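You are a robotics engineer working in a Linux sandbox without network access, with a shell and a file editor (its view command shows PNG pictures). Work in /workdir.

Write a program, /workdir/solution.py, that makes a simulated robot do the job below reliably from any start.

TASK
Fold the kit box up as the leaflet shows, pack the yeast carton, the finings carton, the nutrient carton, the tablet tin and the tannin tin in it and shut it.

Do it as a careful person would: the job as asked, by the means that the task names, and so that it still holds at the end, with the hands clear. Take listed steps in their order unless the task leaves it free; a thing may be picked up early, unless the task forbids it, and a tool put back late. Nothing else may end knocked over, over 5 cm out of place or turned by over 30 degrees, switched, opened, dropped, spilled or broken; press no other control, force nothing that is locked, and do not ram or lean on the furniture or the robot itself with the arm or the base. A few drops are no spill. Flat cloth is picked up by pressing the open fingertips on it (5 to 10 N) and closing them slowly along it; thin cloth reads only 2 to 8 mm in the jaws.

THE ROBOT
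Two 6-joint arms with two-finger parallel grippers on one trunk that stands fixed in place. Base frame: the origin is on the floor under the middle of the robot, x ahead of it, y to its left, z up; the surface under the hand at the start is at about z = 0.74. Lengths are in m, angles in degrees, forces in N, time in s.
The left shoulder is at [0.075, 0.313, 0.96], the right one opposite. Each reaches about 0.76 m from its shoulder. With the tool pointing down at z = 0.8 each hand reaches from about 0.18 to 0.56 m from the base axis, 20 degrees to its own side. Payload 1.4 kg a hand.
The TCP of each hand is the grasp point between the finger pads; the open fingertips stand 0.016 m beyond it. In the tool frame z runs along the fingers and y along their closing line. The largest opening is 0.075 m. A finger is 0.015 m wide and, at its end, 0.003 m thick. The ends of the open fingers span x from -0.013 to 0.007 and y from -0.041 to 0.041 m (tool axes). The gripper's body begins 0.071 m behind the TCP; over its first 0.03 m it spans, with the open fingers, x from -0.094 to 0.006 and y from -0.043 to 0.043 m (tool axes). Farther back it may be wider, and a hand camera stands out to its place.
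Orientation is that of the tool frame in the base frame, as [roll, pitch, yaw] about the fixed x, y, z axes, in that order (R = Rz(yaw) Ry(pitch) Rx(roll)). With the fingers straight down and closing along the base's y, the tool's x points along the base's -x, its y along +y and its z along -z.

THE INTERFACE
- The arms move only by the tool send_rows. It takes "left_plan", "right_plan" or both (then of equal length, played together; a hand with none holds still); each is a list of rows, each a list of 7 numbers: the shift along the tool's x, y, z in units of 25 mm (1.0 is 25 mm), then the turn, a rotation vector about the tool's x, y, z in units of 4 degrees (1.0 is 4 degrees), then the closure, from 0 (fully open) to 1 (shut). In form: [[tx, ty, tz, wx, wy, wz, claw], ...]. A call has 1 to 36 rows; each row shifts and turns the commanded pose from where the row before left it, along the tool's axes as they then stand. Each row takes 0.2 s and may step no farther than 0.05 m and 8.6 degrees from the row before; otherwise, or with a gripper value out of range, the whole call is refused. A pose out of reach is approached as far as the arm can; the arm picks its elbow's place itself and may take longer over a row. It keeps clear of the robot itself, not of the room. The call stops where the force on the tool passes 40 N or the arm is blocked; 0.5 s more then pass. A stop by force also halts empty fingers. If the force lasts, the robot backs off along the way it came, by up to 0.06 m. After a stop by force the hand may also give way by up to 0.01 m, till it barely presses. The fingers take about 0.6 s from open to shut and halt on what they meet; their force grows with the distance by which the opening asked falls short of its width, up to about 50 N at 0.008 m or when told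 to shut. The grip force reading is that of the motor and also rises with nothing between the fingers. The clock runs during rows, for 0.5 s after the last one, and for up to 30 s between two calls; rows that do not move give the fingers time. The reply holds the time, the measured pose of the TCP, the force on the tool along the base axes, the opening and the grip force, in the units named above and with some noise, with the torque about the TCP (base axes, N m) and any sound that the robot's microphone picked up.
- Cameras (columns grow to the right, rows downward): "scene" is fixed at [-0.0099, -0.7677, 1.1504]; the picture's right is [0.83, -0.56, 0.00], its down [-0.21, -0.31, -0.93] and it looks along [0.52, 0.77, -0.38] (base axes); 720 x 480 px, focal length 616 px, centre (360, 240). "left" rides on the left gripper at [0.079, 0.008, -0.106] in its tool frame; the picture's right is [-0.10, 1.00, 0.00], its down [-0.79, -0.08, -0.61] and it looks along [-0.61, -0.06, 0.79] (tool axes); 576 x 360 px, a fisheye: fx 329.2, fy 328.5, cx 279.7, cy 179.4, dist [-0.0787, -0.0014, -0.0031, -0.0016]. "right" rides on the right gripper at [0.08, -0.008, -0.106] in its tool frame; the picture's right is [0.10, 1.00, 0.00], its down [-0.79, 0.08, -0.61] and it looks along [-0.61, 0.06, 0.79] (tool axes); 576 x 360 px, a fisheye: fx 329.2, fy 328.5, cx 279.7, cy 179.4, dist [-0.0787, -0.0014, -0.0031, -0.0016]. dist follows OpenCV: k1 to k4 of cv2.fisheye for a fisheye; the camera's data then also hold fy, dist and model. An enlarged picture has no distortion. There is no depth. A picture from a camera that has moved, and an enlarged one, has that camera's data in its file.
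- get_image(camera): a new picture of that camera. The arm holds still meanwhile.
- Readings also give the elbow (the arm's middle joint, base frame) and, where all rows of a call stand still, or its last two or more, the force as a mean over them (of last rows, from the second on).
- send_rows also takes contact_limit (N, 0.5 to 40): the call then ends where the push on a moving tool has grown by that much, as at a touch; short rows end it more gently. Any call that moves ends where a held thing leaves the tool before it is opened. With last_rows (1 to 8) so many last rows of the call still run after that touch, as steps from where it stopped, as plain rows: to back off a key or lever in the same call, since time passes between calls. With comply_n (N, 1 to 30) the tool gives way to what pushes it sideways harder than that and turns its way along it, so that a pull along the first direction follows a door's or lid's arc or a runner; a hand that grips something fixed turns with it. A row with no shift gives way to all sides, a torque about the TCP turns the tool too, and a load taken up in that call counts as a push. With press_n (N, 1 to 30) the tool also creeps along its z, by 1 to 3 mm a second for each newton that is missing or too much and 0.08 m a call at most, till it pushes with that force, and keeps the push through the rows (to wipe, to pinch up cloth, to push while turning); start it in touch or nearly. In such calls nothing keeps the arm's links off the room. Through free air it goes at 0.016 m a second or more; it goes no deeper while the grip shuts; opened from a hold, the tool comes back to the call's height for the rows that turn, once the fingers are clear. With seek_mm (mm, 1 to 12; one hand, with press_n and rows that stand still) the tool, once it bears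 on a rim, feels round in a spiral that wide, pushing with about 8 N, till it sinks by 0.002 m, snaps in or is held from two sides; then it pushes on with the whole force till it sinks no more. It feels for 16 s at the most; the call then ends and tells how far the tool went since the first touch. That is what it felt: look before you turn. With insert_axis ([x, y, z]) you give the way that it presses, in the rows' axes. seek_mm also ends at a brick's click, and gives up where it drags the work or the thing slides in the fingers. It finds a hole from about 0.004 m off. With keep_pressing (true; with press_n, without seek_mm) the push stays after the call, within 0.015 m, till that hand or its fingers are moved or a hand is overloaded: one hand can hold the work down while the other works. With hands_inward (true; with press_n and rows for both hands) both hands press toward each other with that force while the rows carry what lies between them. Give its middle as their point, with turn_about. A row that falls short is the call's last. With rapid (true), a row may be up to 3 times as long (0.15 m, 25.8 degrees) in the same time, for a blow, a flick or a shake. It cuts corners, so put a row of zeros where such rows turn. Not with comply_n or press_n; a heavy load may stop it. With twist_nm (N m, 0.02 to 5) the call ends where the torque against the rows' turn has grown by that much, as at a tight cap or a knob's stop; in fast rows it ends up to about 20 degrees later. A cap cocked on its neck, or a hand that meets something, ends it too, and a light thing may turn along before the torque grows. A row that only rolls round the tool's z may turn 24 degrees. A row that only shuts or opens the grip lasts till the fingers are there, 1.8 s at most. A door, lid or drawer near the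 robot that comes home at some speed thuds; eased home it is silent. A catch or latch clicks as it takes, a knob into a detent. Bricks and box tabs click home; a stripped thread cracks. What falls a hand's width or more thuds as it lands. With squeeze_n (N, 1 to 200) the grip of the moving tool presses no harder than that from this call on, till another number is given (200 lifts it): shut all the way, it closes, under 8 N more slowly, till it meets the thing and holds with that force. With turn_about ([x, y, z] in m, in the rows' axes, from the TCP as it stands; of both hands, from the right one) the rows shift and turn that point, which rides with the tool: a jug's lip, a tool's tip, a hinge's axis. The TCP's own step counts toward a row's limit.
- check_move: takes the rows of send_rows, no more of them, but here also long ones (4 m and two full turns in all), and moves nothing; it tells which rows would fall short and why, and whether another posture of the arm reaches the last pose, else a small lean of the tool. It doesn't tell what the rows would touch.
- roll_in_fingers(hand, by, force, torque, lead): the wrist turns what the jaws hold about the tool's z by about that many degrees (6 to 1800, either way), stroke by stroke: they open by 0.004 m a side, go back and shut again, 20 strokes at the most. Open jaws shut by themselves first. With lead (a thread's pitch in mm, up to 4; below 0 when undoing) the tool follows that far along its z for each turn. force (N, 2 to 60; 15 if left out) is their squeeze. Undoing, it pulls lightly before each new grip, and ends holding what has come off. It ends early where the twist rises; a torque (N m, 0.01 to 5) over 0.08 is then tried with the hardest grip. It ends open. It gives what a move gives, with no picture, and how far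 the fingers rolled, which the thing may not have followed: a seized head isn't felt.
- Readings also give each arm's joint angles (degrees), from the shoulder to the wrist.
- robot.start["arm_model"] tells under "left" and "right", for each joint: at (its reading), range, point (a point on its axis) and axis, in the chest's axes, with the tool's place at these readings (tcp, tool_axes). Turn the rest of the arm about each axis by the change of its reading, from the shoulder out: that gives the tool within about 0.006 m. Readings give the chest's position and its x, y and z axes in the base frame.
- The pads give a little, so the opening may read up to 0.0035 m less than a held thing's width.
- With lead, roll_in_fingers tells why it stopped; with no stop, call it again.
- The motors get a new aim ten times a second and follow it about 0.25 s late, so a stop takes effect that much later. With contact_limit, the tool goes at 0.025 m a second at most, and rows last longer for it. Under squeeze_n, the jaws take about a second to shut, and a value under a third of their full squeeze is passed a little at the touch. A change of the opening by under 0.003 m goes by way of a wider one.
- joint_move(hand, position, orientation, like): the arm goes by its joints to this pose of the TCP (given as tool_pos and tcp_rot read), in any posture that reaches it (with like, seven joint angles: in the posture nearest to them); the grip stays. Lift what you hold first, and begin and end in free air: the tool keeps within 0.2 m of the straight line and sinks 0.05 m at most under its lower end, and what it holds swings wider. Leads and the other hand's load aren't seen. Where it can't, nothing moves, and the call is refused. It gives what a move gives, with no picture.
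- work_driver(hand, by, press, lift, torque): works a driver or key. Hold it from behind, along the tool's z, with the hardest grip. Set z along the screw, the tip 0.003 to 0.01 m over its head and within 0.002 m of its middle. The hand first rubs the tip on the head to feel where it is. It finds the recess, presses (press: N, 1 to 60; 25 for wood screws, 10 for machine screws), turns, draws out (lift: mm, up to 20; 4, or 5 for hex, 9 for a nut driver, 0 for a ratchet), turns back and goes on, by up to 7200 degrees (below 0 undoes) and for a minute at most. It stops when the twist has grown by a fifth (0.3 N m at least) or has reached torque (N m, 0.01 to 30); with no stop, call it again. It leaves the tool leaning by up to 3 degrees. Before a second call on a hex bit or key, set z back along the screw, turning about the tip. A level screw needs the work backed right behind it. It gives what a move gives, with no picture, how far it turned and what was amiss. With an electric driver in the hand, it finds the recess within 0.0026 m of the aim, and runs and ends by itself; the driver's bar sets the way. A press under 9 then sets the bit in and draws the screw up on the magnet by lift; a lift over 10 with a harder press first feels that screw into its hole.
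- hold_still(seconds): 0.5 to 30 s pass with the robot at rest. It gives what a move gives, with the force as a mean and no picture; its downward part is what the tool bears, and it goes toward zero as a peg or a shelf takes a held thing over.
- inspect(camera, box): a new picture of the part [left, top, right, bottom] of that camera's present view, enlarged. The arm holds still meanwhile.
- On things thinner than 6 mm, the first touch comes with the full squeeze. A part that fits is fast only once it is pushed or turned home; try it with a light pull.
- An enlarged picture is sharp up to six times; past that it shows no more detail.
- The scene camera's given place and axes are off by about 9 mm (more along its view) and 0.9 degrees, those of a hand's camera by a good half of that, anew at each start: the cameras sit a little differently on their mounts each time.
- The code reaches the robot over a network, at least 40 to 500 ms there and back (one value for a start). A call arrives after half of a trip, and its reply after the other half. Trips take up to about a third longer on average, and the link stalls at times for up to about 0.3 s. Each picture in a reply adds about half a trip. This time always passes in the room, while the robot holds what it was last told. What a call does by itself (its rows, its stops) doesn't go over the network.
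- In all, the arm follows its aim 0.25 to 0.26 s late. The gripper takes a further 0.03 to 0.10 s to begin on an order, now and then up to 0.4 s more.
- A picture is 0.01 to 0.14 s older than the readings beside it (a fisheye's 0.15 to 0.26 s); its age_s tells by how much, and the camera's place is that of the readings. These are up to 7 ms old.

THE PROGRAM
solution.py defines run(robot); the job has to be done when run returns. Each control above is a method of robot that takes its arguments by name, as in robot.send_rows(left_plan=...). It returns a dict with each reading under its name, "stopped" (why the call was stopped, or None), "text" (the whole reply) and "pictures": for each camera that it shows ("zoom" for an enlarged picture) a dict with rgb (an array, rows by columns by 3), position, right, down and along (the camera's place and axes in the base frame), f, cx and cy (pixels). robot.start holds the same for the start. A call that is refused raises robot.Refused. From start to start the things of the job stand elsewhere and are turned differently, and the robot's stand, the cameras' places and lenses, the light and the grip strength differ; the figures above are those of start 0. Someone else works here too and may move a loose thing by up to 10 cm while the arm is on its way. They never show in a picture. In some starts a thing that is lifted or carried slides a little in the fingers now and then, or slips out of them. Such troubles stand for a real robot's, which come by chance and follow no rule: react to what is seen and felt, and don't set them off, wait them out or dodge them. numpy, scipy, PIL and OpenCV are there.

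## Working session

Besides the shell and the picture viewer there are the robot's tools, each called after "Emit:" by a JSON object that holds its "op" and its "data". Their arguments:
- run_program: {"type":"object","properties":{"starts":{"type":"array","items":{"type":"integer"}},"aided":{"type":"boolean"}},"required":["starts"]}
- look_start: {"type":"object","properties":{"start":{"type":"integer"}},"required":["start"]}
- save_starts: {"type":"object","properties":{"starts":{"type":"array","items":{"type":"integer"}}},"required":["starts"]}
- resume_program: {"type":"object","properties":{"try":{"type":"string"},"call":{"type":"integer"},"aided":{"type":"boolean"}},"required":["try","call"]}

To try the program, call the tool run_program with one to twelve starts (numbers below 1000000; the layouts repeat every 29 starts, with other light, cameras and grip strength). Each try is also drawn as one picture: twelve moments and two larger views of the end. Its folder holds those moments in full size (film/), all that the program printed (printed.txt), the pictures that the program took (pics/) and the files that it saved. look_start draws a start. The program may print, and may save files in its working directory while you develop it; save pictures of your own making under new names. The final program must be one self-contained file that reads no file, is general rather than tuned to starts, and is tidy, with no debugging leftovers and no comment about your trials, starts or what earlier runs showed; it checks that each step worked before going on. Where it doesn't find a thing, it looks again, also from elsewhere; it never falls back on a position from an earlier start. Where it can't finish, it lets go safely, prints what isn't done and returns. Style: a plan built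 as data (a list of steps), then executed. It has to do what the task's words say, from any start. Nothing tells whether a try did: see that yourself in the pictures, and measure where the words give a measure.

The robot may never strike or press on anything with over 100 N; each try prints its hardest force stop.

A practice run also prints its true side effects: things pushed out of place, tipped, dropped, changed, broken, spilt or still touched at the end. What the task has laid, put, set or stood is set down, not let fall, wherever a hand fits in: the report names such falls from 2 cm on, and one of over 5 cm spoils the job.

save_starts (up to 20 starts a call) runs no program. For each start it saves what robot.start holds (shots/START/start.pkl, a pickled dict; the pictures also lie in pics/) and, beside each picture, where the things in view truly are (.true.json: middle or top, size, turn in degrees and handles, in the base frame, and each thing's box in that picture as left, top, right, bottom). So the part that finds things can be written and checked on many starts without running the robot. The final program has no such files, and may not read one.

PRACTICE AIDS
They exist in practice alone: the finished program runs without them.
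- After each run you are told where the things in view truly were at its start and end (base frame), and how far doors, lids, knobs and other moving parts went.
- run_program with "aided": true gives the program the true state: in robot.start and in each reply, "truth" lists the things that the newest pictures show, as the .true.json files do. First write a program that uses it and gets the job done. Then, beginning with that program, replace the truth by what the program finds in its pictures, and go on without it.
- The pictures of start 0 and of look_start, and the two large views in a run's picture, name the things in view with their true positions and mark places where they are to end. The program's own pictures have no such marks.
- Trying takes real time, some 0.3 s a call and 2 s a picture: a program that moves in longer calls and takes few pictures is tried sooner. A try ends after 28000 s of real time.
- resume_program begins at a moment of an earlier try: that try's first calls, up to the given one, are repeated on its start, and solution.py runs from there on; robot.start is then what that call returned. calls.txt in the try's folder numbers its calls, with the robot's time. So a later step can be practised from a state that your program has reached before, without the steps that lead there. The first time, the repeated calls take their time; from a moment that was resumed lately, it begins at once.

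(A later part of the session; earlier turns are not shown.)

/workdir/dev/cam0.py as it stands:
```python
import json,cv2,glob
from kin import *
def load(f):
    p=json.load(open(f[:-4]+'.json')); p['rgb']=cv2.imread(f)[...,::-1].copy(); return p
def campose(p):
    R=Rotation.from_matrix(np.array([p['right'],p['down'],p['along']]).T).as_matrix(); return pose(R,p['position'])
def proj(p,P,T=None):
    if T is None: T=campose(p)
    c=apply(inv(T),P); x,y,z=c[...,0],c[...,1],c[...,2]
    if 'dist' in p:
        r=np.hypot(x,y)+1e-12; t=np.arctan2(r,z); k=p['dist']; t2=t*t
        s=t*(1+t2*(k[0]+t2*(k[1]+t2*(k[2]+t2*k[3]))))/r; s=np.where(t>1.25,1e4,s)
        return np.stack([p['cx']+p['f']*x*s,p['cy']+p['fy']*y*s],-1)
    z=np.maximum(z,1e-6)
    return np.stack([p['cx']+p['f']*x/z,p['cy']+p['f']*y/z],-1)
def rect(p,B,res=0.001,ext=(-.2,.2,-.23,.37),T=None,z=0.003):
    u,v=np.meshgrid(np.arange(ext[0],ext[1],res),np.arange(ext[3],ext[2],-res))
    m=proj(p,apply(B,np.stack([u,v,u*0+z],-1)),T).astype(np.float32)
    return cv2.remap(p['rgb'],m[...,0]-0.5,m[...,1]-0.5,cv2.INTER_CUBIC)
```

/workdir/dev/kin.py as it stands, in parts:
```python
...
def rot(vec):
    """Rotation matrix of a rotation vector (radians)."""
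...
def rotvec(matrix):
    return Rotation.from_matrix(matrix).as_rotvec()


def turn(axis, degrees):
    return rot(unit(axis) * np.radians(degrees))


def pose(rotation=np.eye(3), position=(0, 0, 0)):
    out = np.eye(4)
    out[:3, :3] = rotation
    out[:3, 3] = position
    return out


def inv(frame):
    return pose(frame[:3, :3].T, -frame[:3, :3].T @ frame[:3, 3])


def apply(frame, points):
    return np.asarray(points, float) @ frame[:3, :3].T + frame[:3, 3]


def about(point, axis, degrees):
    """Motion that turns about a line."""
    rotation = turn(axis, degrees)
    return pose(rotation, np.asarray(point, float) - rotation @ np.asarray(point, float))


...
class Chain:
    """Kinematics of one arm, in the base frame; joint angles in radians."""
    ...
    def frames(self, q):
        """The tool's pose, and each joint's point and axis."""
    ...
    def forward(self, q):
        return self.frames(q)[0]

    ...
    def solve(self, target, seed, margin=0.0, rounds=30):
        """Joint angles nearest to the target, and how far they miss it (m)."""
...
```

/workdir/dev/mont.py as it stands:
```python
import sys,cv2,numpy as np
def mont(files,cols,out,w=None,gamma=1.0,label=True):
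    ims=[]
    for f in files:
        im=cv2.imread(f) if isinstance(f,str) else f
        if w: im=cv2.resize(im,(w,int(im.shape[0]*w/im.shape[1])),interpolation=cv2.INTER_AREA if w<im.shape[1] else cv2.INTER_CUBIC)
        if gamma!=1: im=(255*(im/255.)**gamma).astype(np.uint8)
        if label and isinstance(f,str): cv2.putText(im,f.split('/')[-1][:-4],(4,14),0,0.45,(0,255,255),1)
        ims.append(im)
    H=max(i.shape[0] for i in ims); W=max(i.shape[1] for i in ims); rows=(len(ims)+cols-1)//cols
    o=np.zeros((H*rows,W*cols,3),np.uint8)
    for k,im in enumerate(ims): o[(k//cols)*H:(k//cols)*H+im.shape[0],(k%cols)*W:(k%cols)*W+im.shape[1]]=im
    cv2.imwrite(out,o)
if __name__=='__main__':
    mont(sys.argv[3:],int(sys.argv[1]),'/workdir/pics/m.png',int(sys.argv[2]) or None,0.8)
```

View /workdir/pics/blank0.png

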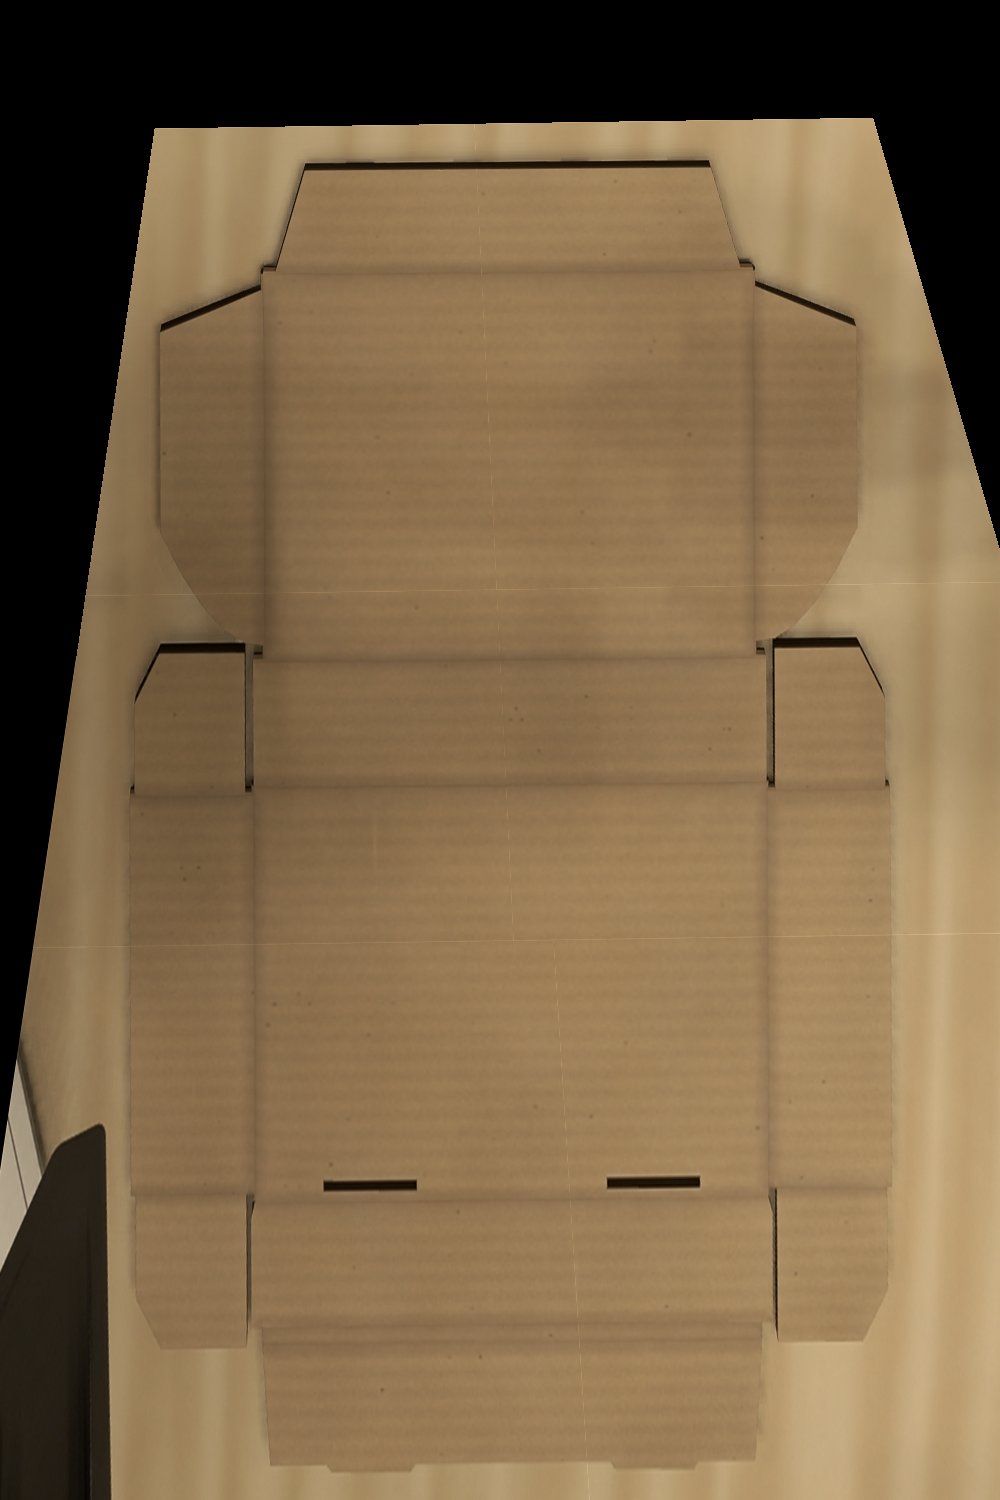

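```bash
cd /workdir/dev; cat > an4.py <<'EOF'
import cv2,numpy as np
im=cv2.imread('../pics/blank0.png')
src=np.float32([(253.5,789),(767,783),(255,1201),(770,1196),(264.5,272),(755,269),(264,660),(757,655.5)])
uv=np.float32([(-.1015,.0815),(.1015,.0815),(-.1015,-.0815),(.1015,-.0815),(-.097,.2835),(.097,.2835),(-.097,.1305),(.097,.1305)])
S=4000
px=lambda uv:np.stack([(np.array(uv)[:,0]+.16)*S,(.335-np.array(uv)[:,1])*S],1)
H,_=cv2.findHomography(src,px(uv).astype(np.float32)); print((cv2.perspectiveTransform(src[None],H)[0]-px(uv)).round(1))
o=cv2.warpPerspective(im,H,(int(.32*S),int(.535*S)),flags=cv2.INTER_CUBIC)
o=np.clip((o.astype(float)-[40,70,90])*2.2,0,255).astype(np.uint8)
half=[(0,.325),(.080,.325),(.092,.2835),(.097,.2835),(.097,.277),(.1375,.2615),(.1375,.183),(.128,.165),(.1165,.149),(.104,.137),(.097,.134),(.097,.1305),(.1015,.1305),(.1015,.080),(.1045,.080),(.1045,.134),(.138,.134),(.148,.115),(.148,.0785),(.150,.0785),(.150,-.0785),(.148,-.0785),(.148,-.119),(.138,-.1385),(.1045,-.1385),(.1045,-.080),(.103,-.0815),(.103,-.1305),(.099,-.1305),(.099,-.137),(.096,-.1845),(.072,-.1845),(.071,-.1875),(.040,-.1875),(.039,-.1845),(0,-.1845)]
for s in (1,-1):
    for p in px(np.array(half)*[s,1]): cv2.circle(o,tuple(np.int32(p*4)),8,(0,0,255),-1,cv2.LINE_AA,2)
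    for p in px(np.array([(.0375,-.073),(.074,-.073),(.074,-.077),(.0375,-.077)])*[s,1]): cv2.circle(o,tuple(np.int32(p*4)),8,(0,0,255),-1,cv2.LINE_AA,2)
cv2.imwrite('../pics/m.png',np.hstack([o[:1070,640:],o[1070:,640:],o[1070:,:640]]))
EOF
python3 an4.py
```

```text
[[-0.3  3.9]
 [-1.8  2.1]
 [ 0.3 -1.1]
 [ 0.9 -0. ]
 [ 1.2 -0.3]
 [-0.2  0.7]
 [-1.2 -2.5]
 [ 1.  -2.7]]
```

View /workdir/pics/m.png

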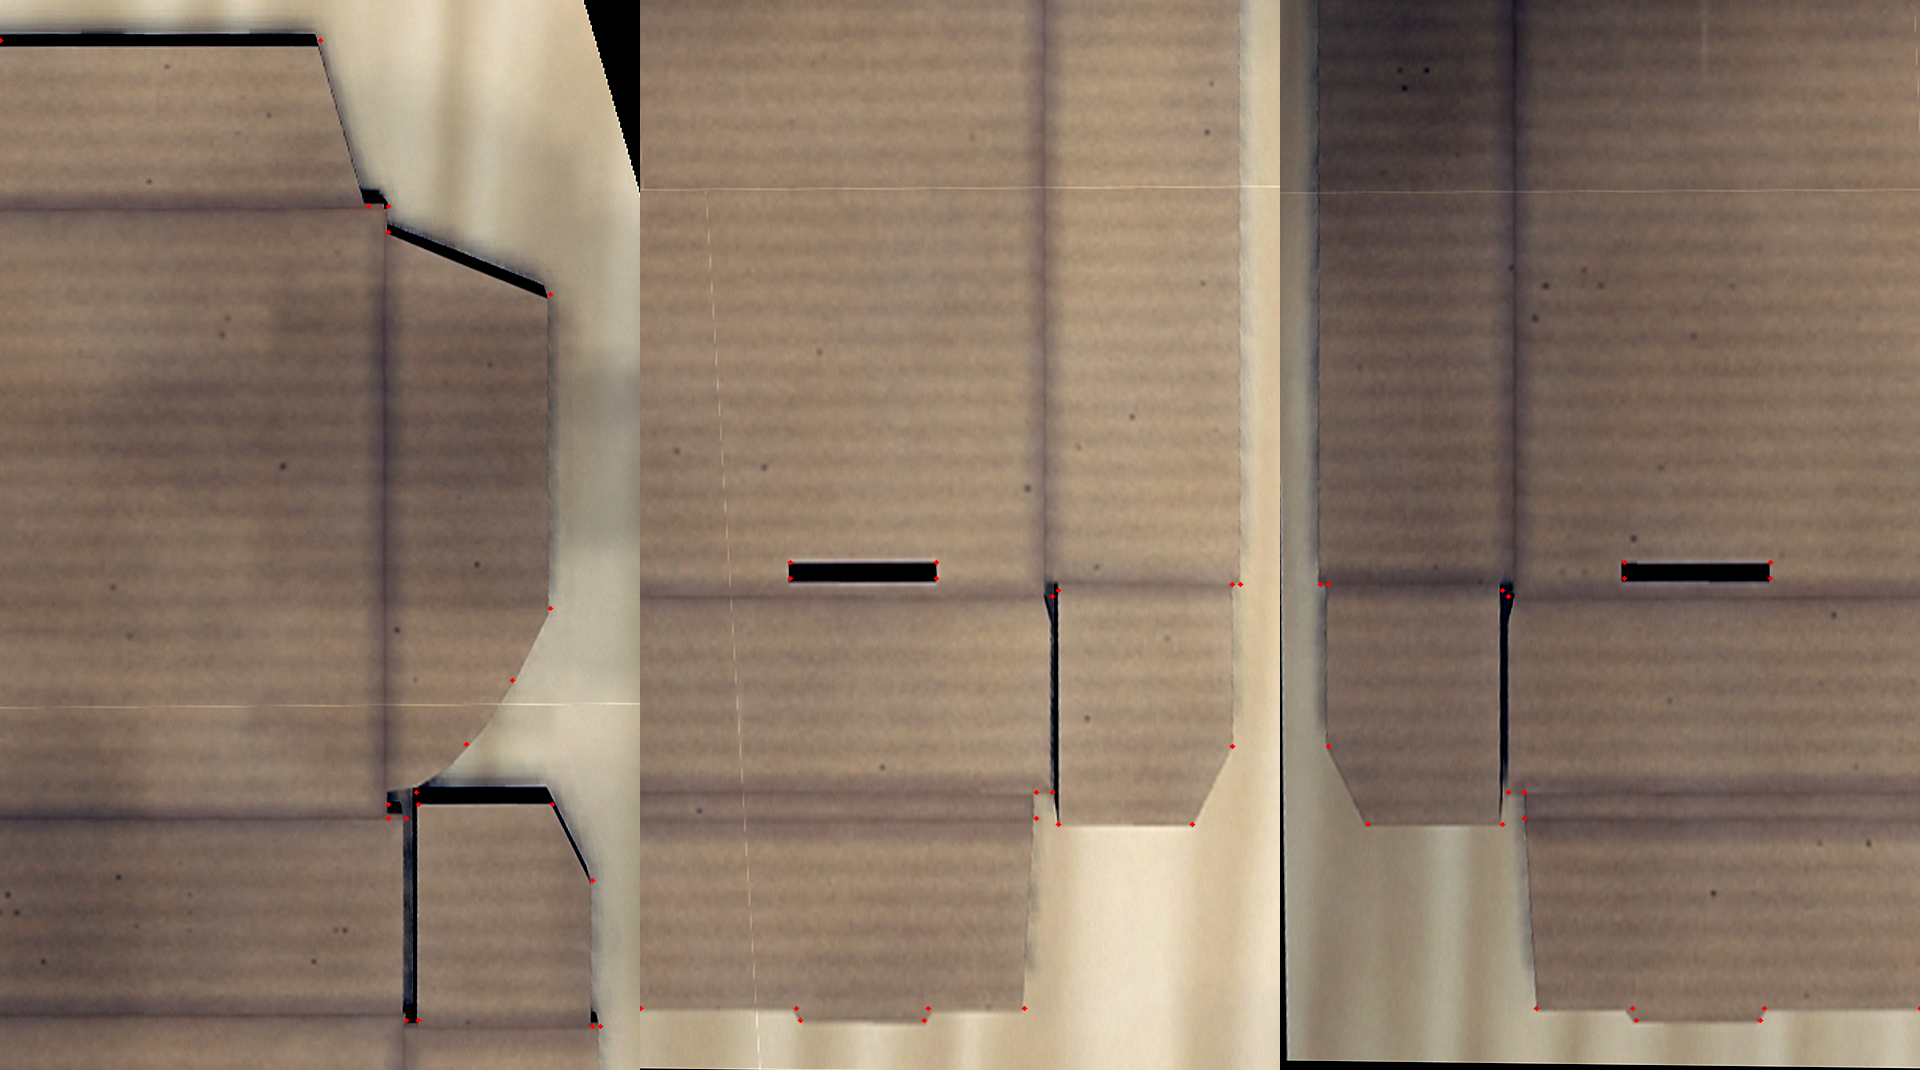

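```bash
cd /workdir/dev; cat > an5.py <<'EOF'
from cam0 import *; from mont import mont
ims=[]
fs=[f'../shots/{s}/pics/000_right.png' for s in (0,2,3,5,7,9)]+['../runs/005_start4/pics/010_zoom.png','../runs/005_start4/pics/019_zoom.png']
for f in fs:
    a=cv2.GaussianBlur(load(f)['rgb'].astype(np.float32),(0,0),1.0)[:360]; l=np.log(a+2)
    c=l[...,0]+0.45*l[...,2]-1.45*l[...,1]
    c=c-np.median(c[:150,150:430])
    ims.append(cv2.cvtColor(np.clip(128+c*1200,0,255).astype(np.uint8),cv2.COLOR_GRAY2BGR))
mont(ims,4,'../pics/m.png',w=480)
EOF
python3 an5.py
```

```text
(no output)
```

View /workdir/pics/m.png

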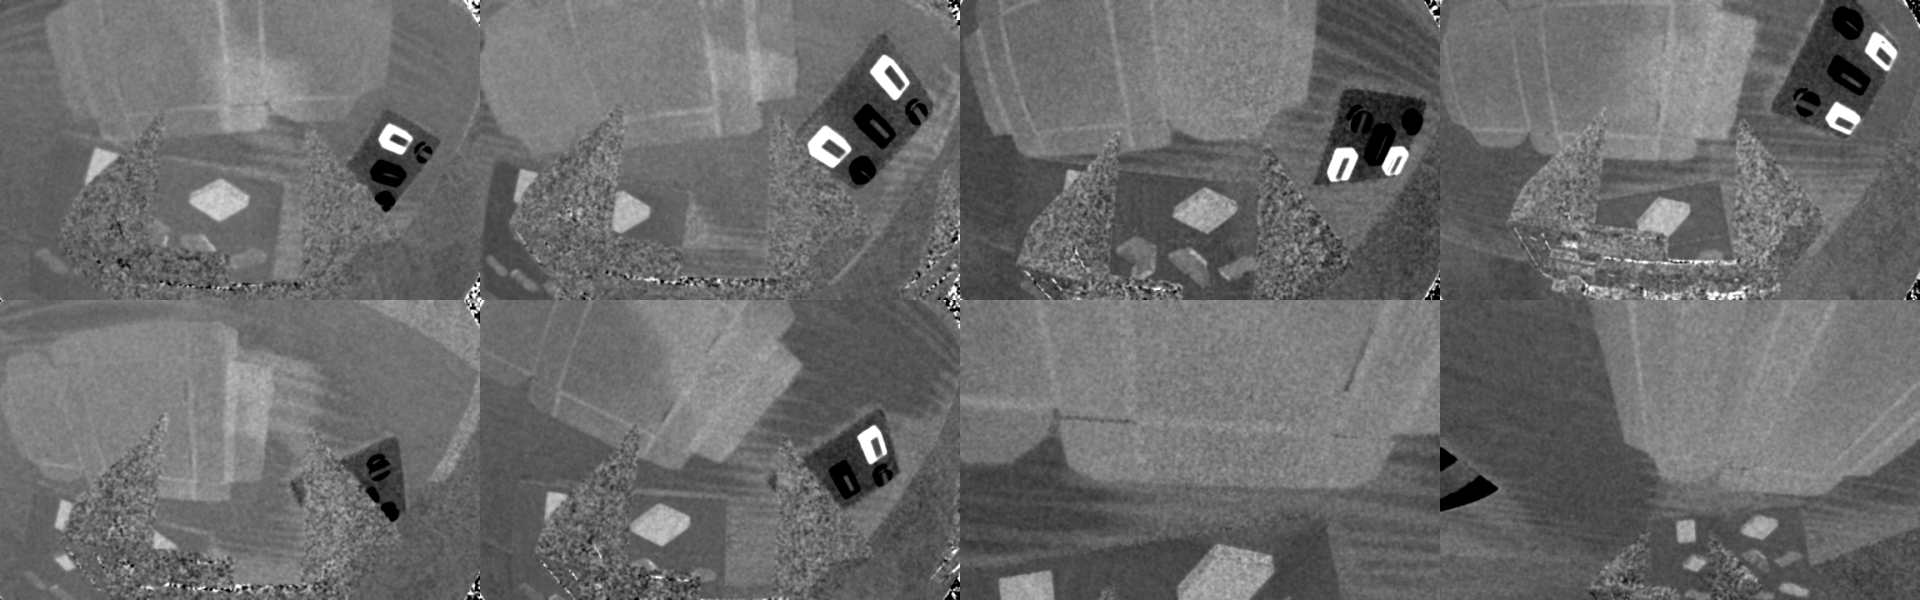

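```bash
cd /workdir/dev; cat > flat0.py <<'EOF'
from cam0 import *
from scipy.optimize import least_squares
from scipy.ndimage import gaussian_filter1d
HALF=[(0,.3235),(.0795,.3235),(.0905,.2835),(.097,.2835),(.097,.2765),(.137,.2612),(.137,.183),(.1275,.165),(.1165,.1485),(.104,.1375),(.1045,.134),(.138,.134),(.148,.115),(.148,.0785),(.150,.0785),(.150,-.0785),(.148,-.0785),(.148,-.119),(.138,-.1385),(.1045,-.1385),(.099,-.1305),(.099,-.137),(.096,-.1848),(.073,-.1848),(.071,-.1875),(.040,-.1875),(.038,-.1848),(0,-.1848)]
OUT=np.array(HALF+[(-u,v) for u,v in HALF[::-1][1:-1]])
CRE=[((-.095,v),(.095,v)) for v in (-.0815,.0815,.1305)]+[((-.088,.2835),(.088,.2835))]
for s in (1,-1):
    CRE+=[((s*.1015,-.075),(s*.1015,.075)),((s*.097,.14),(s*.097,.272)),((s*.107,.0785),(s*.146,.0785)),((s*.107,-.0785),(s*.146,-.0785))]
def segs():
    o=[]
    def add(a,b,kind):
        a,b=np.array(a),np.array(b); L=np.linalg.norm(b-a)
        if L<0.018: return
        n=max(1,int(round(L/0.028))); t=(b-a)/L
        for k in range(n): o.append((a+t*L*(k+.5)/n,t,L/n,kind))
    for i in range(len(OUT)): add(OUT[i],OUT[(i+1)%len(OUT)],0)
    for a,b in CRE: add(a,b,1)
    return o
SEG=segs()
def chans(p):
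    a=p['rgb'].astype(np.float32); l=np.log(cv2.GaussianBlur(a,(0,0),0.6)+2)
    c=l[...,0]+0.45*l[...,2]-1.45*l[...,1]; L=l.mean(2)
    ref=np.median(L[:L.shape[0]//2]); sat=l[...,0]-l[...,2]; sref=np.median(sat[:L.shape[0]//2])
    bad=(L<ref-0.85)|(sat<sref-0.22)
    bad=cv2.morphologyEx(bad.astype(np.uint8),cv2.MORPH_OPEN,np.ones((5,5),np.uint8)); bad=cv2.dilate(bad,np.ones((7,7),np.uint8))
    return np.dstack([L,c,1-bad.astype(np.float32)])
def samp(im,m): return cv2.remap(im,(m[...,0]-.5).astype(np.float32),(m[...,1]-.5).astype(np.float32),cv2.INTER_LINEAR,borderValue=0)
def profiles(p,im,T,rng):
    """T camera in box frame"""
    off=np.arange(-rng-.006,rng+.0061,.0005); res=[]
    for c,t,L,kind in SEG:
        n=np.array([-t[1],t[0]]); al=np.linspace(-.45,.45,24)*L
        z=.003
        if kind==0:
            d=T[:3,3]-np.r_[c,.003]; w=(d[:2]@n)/d[2]*.003
            if w>0.0008: kind=2; z=.0015
        P=c+al[:,None,None]*t+off[None,:,None]*n; P=np.concatenate([P,np.full(P.shape[:2]+(1,),z)],2)
        v=samp(im,proj(p,P,T)); ok=v[...,2].min(0)>.99
        if ok.mean()<.4: continue
        l,ch=v[...,0].mean(0),v[...,1].mean(0)
        if kind==0: r=-gaussian_filter1d(ch,2.0,order=1)*5/.02
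        elif kind==1: r=gaussian_filter1d(l,2.5,order=2)*16/.05-gaussian_filter1d(ch,2.5,order=2)*16/.04
        else: r=gaussian_filter1d(l,2.0,order=2)*10/.15
        ok=np.convolve(ok,np.ones(13),'same')>12.5
        res.append((np.r_[c,z],np.r_[n,0],off,np.where(ok,r,0),kind))
    return res
def measure(p,im,T,rng):
    M=[]
    for c,n,off,r,kind in profiles(p,im,T,rng):
        k=np.argmax(r*(1-.5*(off/(rng+.001))**2)*(np.abs(off)<=rng)); 
        if r[k]<.3 or abs(off[k])>rng-.0004 or r[k-1]==0 or r[k+1]==0: continue
        den=r[k-1]-2*r[k]+r[k+1]; d=off[k]+(.0005*np.clip(.5*(r[k-1]-r[k+1])/den,-1,1) if den<0 else 0)
        ray=inv(T)[:3,:3]@(c+d*n-T[:3,3]); M.append((c,n,ray,min(r[k],1.),kind))
    return M
def resid(M,T):
    c=np.array([m[0] for m in M]);n=np.array([m[1] for m in M]);ray=np.array([m[2] for m in M])@T[:3,:3].T
    hit=T[:3,3]+ray*((c[:,2]-T[2,3])/ray[:,2])[:,None]
    return ((hit-c)*n).sum(1)
def nud(T,x): return pose(rot(x[3:])@T[:3,:3],T[:3,3]+x[:3])
def align(p,T0):
    im=chans(p); pr=profiles(p,im,T0,.04)
    best=(-1,)
    g=np.arange(-.034,.0341,.002); X,Y=np.meshgrid(g,g); c0=np.mean([a[0] for a in pr],0)
    for yaw in np.radians(np.arange(-6,6.1,1.5)):
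      for sc in (-.04,0,.04):
        S=0
        for c,n,off,r,kind in pr:
            d=c-c0; S=S+np.interp(X*n[0]+Y*n[1]+yaw*(-d[1]*n[0]+d[0]*n[1])+sc*d@n,off,gaussian_filter1d(np.clip(r,0,1),3))
        k=np.argmax(S)
        if S.flat[k]>best[0]: best=(S.flat[k],X.flat[k],Y.flat[k],yaw)
    D=pose(np.eye(3),[best[1],best[2],0])@about(c0,[0,0,1],np.degrees(best[3])); T=inv(D)@T0
    for rng in (.010,.007,.005,.003,.003):
        M=measure(p,im,T,rng)
        if len(M)<12: return None
        w=np.array([m[3] for m in M]); Tc=T
        f=lambda x:np.r_[w*resid(M,nud(Tc,x))*1000,x[:3]/.05,x[3:]/.2]
        o=least_squares(f,np.zeros(6),loss='cauchy',f_scale=rng*200,x_scale=[1,1,1,4,4,4]); T=nud(T,o.x)
    e=resid(M,T); M=[m for m,a in zip(M,e) if abs(a)<.0015]
    return T,M,np.sqrt(np.mean(resid(M,T)**2))
if __name__=='__main__':
    import pickle,sys
    from mont import mont
    np.set_printoptions(precision=1,suppress=True,linewidth=200)
    run=sys.argv[1]; L=pickle.load(open(run+'/log.pkl','rb'))
    b=[t for t in L[0][2]['truth'] if t['name']=='kit box'][0]; B=pose(turn([0,0,1],b['yaw']),b['centre'][:2]+[.74])
    fs=[f for f in sorted(glob.glob(run+'/pics/*.png')) if '/000_' not in f]; out=[]; ims=[]
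    idx=[i for i,l in enumerate(L) if l[0]=='get_image']; assert len(idx)==len(fs)
    for f,i in zip(fs,idx):
        p=load(f); T0=inv(B)@campose(p); r=align(p,T0)
        if r is None: continue
        T,M,e=r; h=L[i][1]['camera']
        print(f[-13:],len(M),round(e*1000,2),(B@T)[:3,3]*1000-campose(p)[:3,3]*1000,np.degrees(rotvec((B@T)[:3,:3]@campose(p)[:3,:3].T)))
        out.append(dict(h=h,T=T,M=M,p={k:v for k,v in p.items() if k!='rgb'},read=L[i-1][2],cmd=L[i-1][3],e=e))
    pickle.dump((B,L[0][2],out),open(run+'/al.pkl','wb'))
EOF
time python3 flat0.py ../runs/004_start8;  python3 flat0.py ../runs/004_start12 | awk 'NR%2==0'
```

```text
003_right.png 21 0.29 [-0.7  8.8 -6.6] [ 2.4 -2.7  0.2]
007_right.png 37 0.48 [ 0.4  8.1 -8. ] [ 2.8 -2.3 -0.4]
011_right.png 48 0.55 [-11.8   6.9  -7.6] [ 2.3 -3.3 -0.3]
014_right.png 47 0.49 [-13.    2.6  -7.6] [ 2.6 -2.9 -0.7]
018_right.png 42 0.49 [-4.2  7.5 -5.3] [ 0.7 -3.3 -0.1]
021_right.png 28 0.46 [-15.9   3.3 -13.7] [ 3.3 -3.  -0.7]
025_right.png 48 0.53 [ -7.3   7.4 -10.9] [ 1.2 -3.4 -0.2]
028_right.png 20 0.3 [-9.2 10.  -5.9] [ 3.  -1.6 -0.4]
032_right.png 64 0.46 [ -5.3   3.8 -16.8] [-0.1 -4.1 -0.1]
035_right.png 55 0.51 [ -5.8  -0.5 -16.8] [-0.3 -4.3 -0.2]
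039_right.png 34 0.54 [ 1.2  9.  -2.6] [ 2.  -2.6 -0.4]
043_right.png 39 0.41 [ 3.1 -0.7 -9.4] [ 1.  -3.5 -0.1]
046_right.png 42 0.36 [ 3.8  0.6 -9.5] [ 1.9 -3.3 -0.6]
050_right.png 43 0.43 [ -3.3   7.3 -12.7] [ 1.7 -3.2 -0.6]
053_right.png 48 0.5 [ -2.    2.6 -15.1] [ 1.  -4.  -0.2]
057_right.png 37 0.43 [ -0.5   5.  -11.5] [ 2.6 -2.6 -0.4]
061_right.png 55 0.52 [ -1.8   6.6 -12.4] [ 2.1 -3.2 -0.3]
065_right.png 31 0.5 [-14.2   5.4  -3.8] [ 2.1 -3.6 -0.8]
069_right.png 35 0.41 [ 0.6 -0.1 -4.7] [ 1.6 -3.3  0.1]
072_right.png 31 0.36 [-3.1  1.1 -9.4] [ 1.6 -3.7 -0.6]
076_right.png 25 0.51 [-1.1 20.  -1.2] [ 0.2 -2.7 -0.3]
079_right.png 30 0.61 [-8.1  7.2 -1.7] [ 1.9 -3.  -0.7]
083_right.png 39 0.53 [-12.8   3.   -8.5] [ 3.  -2.8 -0.6]
087_right.png 40 0.42 [ -5.5   7.  -15.6] [ 2.7 -3.  -0.6]
090_right.png 56 0.49 [ -7.5   1.5 -17.3] [ 1.2 -4.1 -0.1]
094_right.png 34 0.57 [ 4.3  2.7 -3.7] [ 1.  -3.1 -0. ]
098_right.png 54 0.47 [-3.   7.4 -9.8] [ 2.8 -2.3 -0.5]
/105_left.png 54 0.57 [ 3.1 13.7  8.8] [-0.7  1.8  1.1]
/108_left.png 62 0.58 [3.4 9.5 4.8] [-0.8  1.3  1.1]
/112_left.png 46 0.58 [3.6 9.4 5. ] [-0.9  1.7  0.3]
/115_left.png 49 0.52 [ 5.3  4.5 -0.6] [0.1 1.9 0.8]
/119_left.png 26 0.3 [ 0.8 11.6 10.7] [-0.3  2.2  1.2]
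/122_left.png 41 0.42 [ 7.1 15.3  5.6] [-1.2  1.3  1.6]
/126_left.png 35 0.44 [8.1 6.5 2.3] [-0.7  2.3  1.6]
/129_left.png 47 0.46 [ 4.5 15.5  5.8] [-0.5  2.   0.3]
/133_left.png 30 0.49 [6.2 2.9 1.4] [0.1 2.1 1.6]
/136_left.png 35 0.35 [ 5.1 14.7  9.1] [-1.5  1.1  1.8]
/140_left.png 44 0.41 [ 4.1 14.6  5.1] [0.  2.4 0.6]
/143_left.png 57 0.57 [ 2.7 10.   5.9] [-0.1  2.   0.3]
007_right.png 38 0.56 [ 7.2 -2.9  8.6] [-0.5  1.6 -1.6]
015_right.png 46 0.39 [-2.6 -2.1  1.5] [-0.4  1.1 -2. ]
022_right.png 23 0.53 [-3.6  1.2  4.9] [-1.  -0.7 -2.5]
029_right.png 26 0.51 [-3.2 -6.4  3. ] [-0.5  1.5 -1.8]
037_right.png 62 0.58 [13.  -3.3  8.7] [ 0.2  1.3 -1.7]
044_right.png 38 0.53 [10.3 -1.9 12.1] [ 1.   1.4 -1.5]
052_right.png 33 0.43 [ 8.9 -1.4  8.7] [-1.2  1.5 -2.1]
059_right.png 41 0.59 [10.9  2.6  7.3] [-0.3  1.  -1.8]
067_right.png 31 0.37 [ 5.4 -6.6  9.6] [-0.1  1.3 -1.5]
075_right.png 23 0.41 [2.3 6.8 7.6] [-0.2  3.  -1.1]
082_right.png 39 0.41 [-2.7 -3.   4.1] [-0.3  0.6 -2.1]
091_right.png 29 0.39 [ 5.  -7.7  9.9] [ 0.6  2.3 -0.7]
098_right.png 32 0.43 [7.5 6.1 6.7] [-1.2  0.8 -1.9]
/109_left.png 43 0.5 [ 4.2 -2.3 -8.7] [-1.7 -1.3 -2.2]
/116_left.png 42 0.48 [ 0.1  1.1 -3.5] [-0.2 -2.1 -2.3]
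/123_left.png 25 0.43 [-7.4 -8.5  2.4] [ 0.7 -1.1 -2.2]
/130_left.png 36 0.3 [-7.1 -8.7 -3.6] [-0.3 -0.8 -1.9]
/137_left.png 21 0.31 [-1.1  2.7  0.9] [ 1.  -2.4 -1.6]
/144_left.png 51 0.49 [ 2.2 -4.7 -3. ] [-0.3 -2.2 -2. ]
real	0m7.813s
user	0m7.761s
sys	0m0.168s
```

```bash
cd /workdir/dev; cat > an6.py <<'EOF'
from flat0 import *
import pickle,sys
np.set_printoptions(precision=2,suppress=True,linewidth=220)
def read(r,h): return pose(Rotation.from_euler('xyz',r[h+'_tcp_rot'],degrees=True).as_matrix(),r[h+'_tool_pos'])
MASS=[0,1.2,0.9,0.45,0.4,0.8]
def grav(ch,q):
    T,P,A=ch.frames(q); com=[P[1],(P[1]+P[2])/2,(P[2]+P[3])/2,P[4],P[5],apply(T,[-.04,0,-.09])]
    return np.array([sum(A[j]@np.cross(com[k]-P[j],[0,0,-9.81*MASS[k]]) for k in range(j,6)) for j in range(6)])
for run in ('../runs/004_start8','../runs/004_start12'):
  B,s,D=pickle.load(open(run+'/al.pkl','rb')); chest=pose(np.array(s['chest axes']).T,s['chest position'])
  for h in ('right',):
    ch=Chain(s['arm_model'][h],chest); d=[x for x in D if x['h']==h]
    for x in d:
        q=np.radians(x['read'][h+'_joint angles'])[ch.used]; x['q']=ch.solve(read(x['read'],h),q)[0]; x['g']=grav(ch,x['q']); x['dir']=np.clip((x['cmd']['q']-x['q'])/np.radians([.4,1.3,1,1.1,1,.8]),-1,1)
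    TC=inv(read(d[0]['read'],h))@campose(d[0]['p'])
    if run[-1]=='8': print(np.array([x['g'] for x in d[:8]]))
    for name,use in (('off',[]),('off+sag',[1]),('off+sag+dir',[1,2]),('off+sag+gsign',[1,3]),('all',[1,2,3])):
        def model(v,x):
            q=x['q']+v[:6]
            if 1 in use: q=q+v[15:21]*x['g']
            if 2 in use: q=q+v[21:27]*x['dir']
            if 3 in use: q=q+v[27:33]*np.tanh(x['g']/.08)
            return inv(B@pose(rot([0,0,v[14]]),[v[12],v[13],0]))@ch.forward(q)@TC@pose(rot(v[9:12]),v[6:9])
        sig=np.r_[[.05]*6,[.005]*3,[.012]*3,.0004,.0004,.005,[.03]*18]
        f=lambda v:np.concatenate([resid(x['M'],model(v,x))*1000 for x in d]+[v/sig])
        o=least_squares(f,np.zeros(33),x_scale=sig); v=o.x
        print(run[-8:],name,'rms',np.sqrt(np.mean(o.fun[:-33]**2)).round(2),'off',np.degrees(v[:6]),'cam',v[6:9]*1000,np.degrees(v[9:12]))
        print('      sag',np.degrees(v[15:21]),'dir',np.degrees(v[21:27]),'gs',np.degrees(v[27:33]))
EOF
time python3 an6.py
```

```text
[[ 0.    8.08  4.95  0.79  0.16 -0.01]
 [ 0.    7.3   4.95  0.54 -0.16  0.  ]
 [ 0.    5.02  4.84 -0.01 -0.16 -0.  ]
 [ 0.    8.79  5.08  0.32 -0.27  0.  ]
 [ 0.    6.52  4.94  0.06  0.15 -0.  ]
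 [ 0.    7.02  3.91 -0.54 -0.11 -0.01]
 [ 0.    7.29  5.03  0.02 -0.02 -0.  ]
 [ 0.    5.1   5.6   0.81 -0.06  0.01]]
4_start8 off rms 1.42 off [ 0.67 -0.31  0.87 -4.01 -0.31  0.58] cam [1.09 2.37 5.26] [ 0.09 -0.   -0.02]
      sag [0. 0. 0. 0. 0. 0.] dir [0. 0. 0. 0. 0. 0.] gs [0. 0. 0. 0. 0. 0.]
4_start8 off+sag rms 1.21 off [ 0.75 -2.75  2.06 -3.84 -0.2   0.57] cam [1.02 0.76 9.43] [0.26 0.05 0.02]
      sag [-0.    0.14 -0.08  0.59  1.01 -1.09] dir [0. 0. 0. 0. 0. 0.] gs [0. 0. 0. 0. 0. 0.]
4_start8 off+sag+dir rms 0.93 off [ 0.75 -1.96  1.37 -3.78 -0.18  0.55] cam [1.12 0.76 8.93] [ 0.12  0.03 -0.01]
      sag [ 0.    0.11 -0.04  0.47  0.36 -0.37] dir [-0.15 -0.04 -0.05 -0.05 -0.14 -0.05] gs [0. 0. 0. 0. 0. 0.]
4_start8 off+sag+gsign rms 1.13 off [ 0.83 -1.97  1.57 -4.13 -0.17  0.62] cam [0.77 1.25 8.55] [0.25 0.06 0.04]
      sag [ 0.    0.13 -0.05  0.28 -0.59  0.02] dir [ 0.  0.  0. -0. -0. -0.] gs [-0.   -0.71  0.57  0.14  0.26  0.31]
4_start8 all rms 0.85 off [ 0.81 -1.37  1.03 -4.03 -0.15  0.61] cam [0.86 1.15 8.13] [0.1  0.04 0.02]
      sag [ 0.    0.1  -0.01  0.15 -0.63  0.03] dir [-0.15 -0.03 -0.04 -0.06 -0.12 -0.07] gs [-0.   -0.49  0.37  0.15  0.16  0.48]
_start12 off rms 1.73 off [-1.45 -0.28  1.64  0.33 -1.06  1.54] cam [-0.6  12.49 -5.51] [ 0.14 -0.14  0.03]
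      sag [0. 0. 0. 0. 0. 0.] dir [0. 0. 0. 0. 0. 0.] gs [0. 0. 0. 0. 0. 0.]
_start12 off+sag rms 1.53 off [-1.35 -2.36  2.03  0.91 -0.91  1.61] cam [-0.56  9.06  0.3 ] [ 0.28 -0.12  0.05]
      sag [-0.    0.11 -0.08  0.85  1.02  5.32] dir [0. 0. 0. 0. 0. 0.] gs [0. 0. 0. 0. 0. 0.]
_start12 off+sag+dir rms 1.02 off [-1.33 -0.53  0.36  0.74 -0.92  1.53] cam [-0.71 10.69 -3.13] [ 0.07 -0.14  0.03]
      sag [ 0.    0.04  0.07  0.25 -0.09  0.44] dir [-0.29 -0.11 -0.05 -0.13 -0.17 -0.1 ] gs [0. 0. 0. 0. 0. 0.]
_start12 off+sag+gsign rms 1.48 off [-1.26 -1.39  1.33  0.6  -0.82  1.62] cam [-0.79  9.6  -1.31] [ 0.18 -0.09  0.08]
      sag [ 0.    0.08 -0.01  0.42  0.75  0.17] dir [ 0. -0. -0.  0. -0.  0.] gs [ 0.   -0.5   0.48  0.14 -0.04  2.16]
_start12 all rms 1.01 off [-1.3  -0.31  0.23  0.68 -0.89  1.52] cam [-0.81 10.75 -3.41] [ 0.04 -0.13  0.04]
      sag [0.   0.04 0.09 0.12 0.21 0.03] dir [-0.29 -0.11 -0.04 -0.12 -0.16 -0.1 ] gs [-0.   -0.11  0.08  0.06 -0.08  0.47]
real	0m12.168s
user	0m19.477s
sys	0m0.067s
```

```bash
cd /workdir/dev
cat > an7.py <<'EOF'
from cam0 import *; from mont import mont
ims=[]
for f in ['../runs/005_start4/pics/010_zoom.png','../runs/005_start4/pics/004_zoom.png']:
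    p=load(f); print({k:v for k,v in p.items() if k in('f','cx','cy')})
    for c in ((185,245),(395,262)):
        ims.append(cv2.resize(p['rgb'][max(0,c[1]+70):c[1]+150,c[0]-50:c[0]+50,::-1],None,fx=5,fy=5,interpolation=cv2.INTER_CUBIC))
mont(ims,4,'../pics/m.png',gamma=0.6)
EOF
python3 an7.py
```

```text
{'f': 381.9, 'cx': 287.1, 'cy': 390.5}
{'f': 381.9, 'cx': 287.1, 'cy': 390.5}
```

View /workdir/pics/m.png

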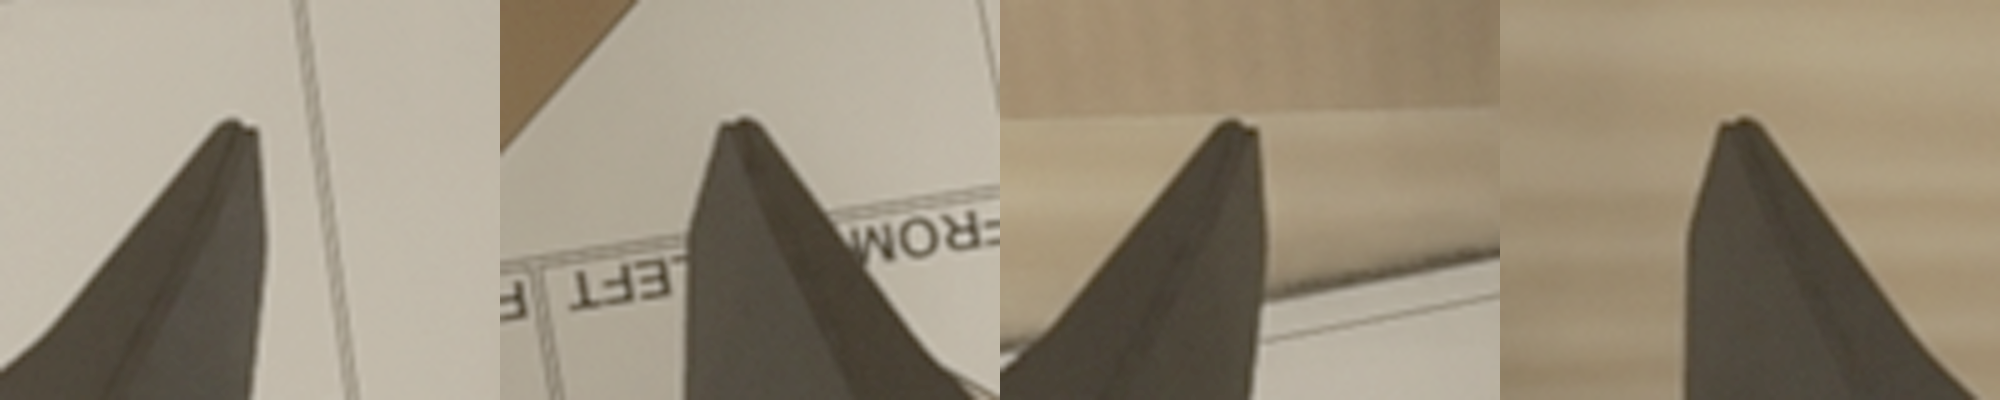

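```bash
cd /workdir/dev; cat > an8.py <<'EOF'
from cam0 import *
import pickle
np.set_printoptions(precision=2,suppress=True,linewidth=220)
def read(r,h): return pose(Rotation.from_euler('xyz',r[h+'_tcp_rot'],degrees=True).as_matrix(),r[h+'_tool_pos'])
for h in ('right','left'):
  o=[]
  for s in range(20):
    S=pickle.load(open(f'../shots/{s}/start.pkl','rb')); p=S['pictures'][h]
    TC=inv(read(S,h))@campose(p)
    nom=proj(p,np.array([[.006,-.0391,.0155],[.006,.0391,.0155]]),TC)
    g=cv2.GaussianBlur(p['rgb'].astype(np.float32).mean(2),(0,0),.7); tips=[]
    for n in nom:
        x0,y0=int(n[0])-35,int(n[1])-45; w=g[y0:y0+90,x0:x0+70]
        lo=np.percentile(w,5); hi=np.median(w[:10])
        if hi<1.8*lo+10: continue
        m=(w<(lo+hi)/2*0.95).astype(np.uint8); nn,lab,st,_=cv2.connectedComponentsWithStats(m); k=1+np.argmax(st[1:,4])
        ys,xs=np.nonzero(lab==k); t=ys.min(); tips.append([xs[ys<=t+3].mean()+x0+.5-n[0],t+y0-n[1]])
    if len(tips)==2: o.append(np.ravel(tips)); print(h,s,p['f'],p['cx'],p['cy'],TC[:3,3]*1000,np.ravel(tips)) if s<6 else 0
  o=np.array(o); print(len(o),np.median(o,0),o.std(0), np.median(o[:,2]-o[:,0]))
EOF
python3 an8.py
```

```text
right 0 329.2 279.7 179.4 [  79.17   -8.32 -105.79] [ 0.41 -5.22  3.66 -5.11]
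right 1 329.2 279.7 179.4 [  80.84   -7.31 -104.76] [ -3.42 -15.82  -6.38 -15.5 ]
right 2 329.2 279.7 179.4 [  79.71   -8.07 -105.97] [-20.73 -19.18 -10.45 -17.78]
right 4 329.2 279.7 179.4 [  79.34   -7.35 -106.06] [ 0.52  1.45  1.47 -0.09]
right 5 329.2 279.7 179.4 [  79.1    -7.69 -105.96] [ 5.15 -8.34 -4.12 -7.94]
19 [ 0.41 -3.27  3.21 -5.5 ] [ 7.17  8.48 13.11  9.15] 3.2440531309037794
3 [ -5.37  -1.96 -13.2   -1.95] [12.37 23.12 13.56  4.05] -4.306263843914451
```

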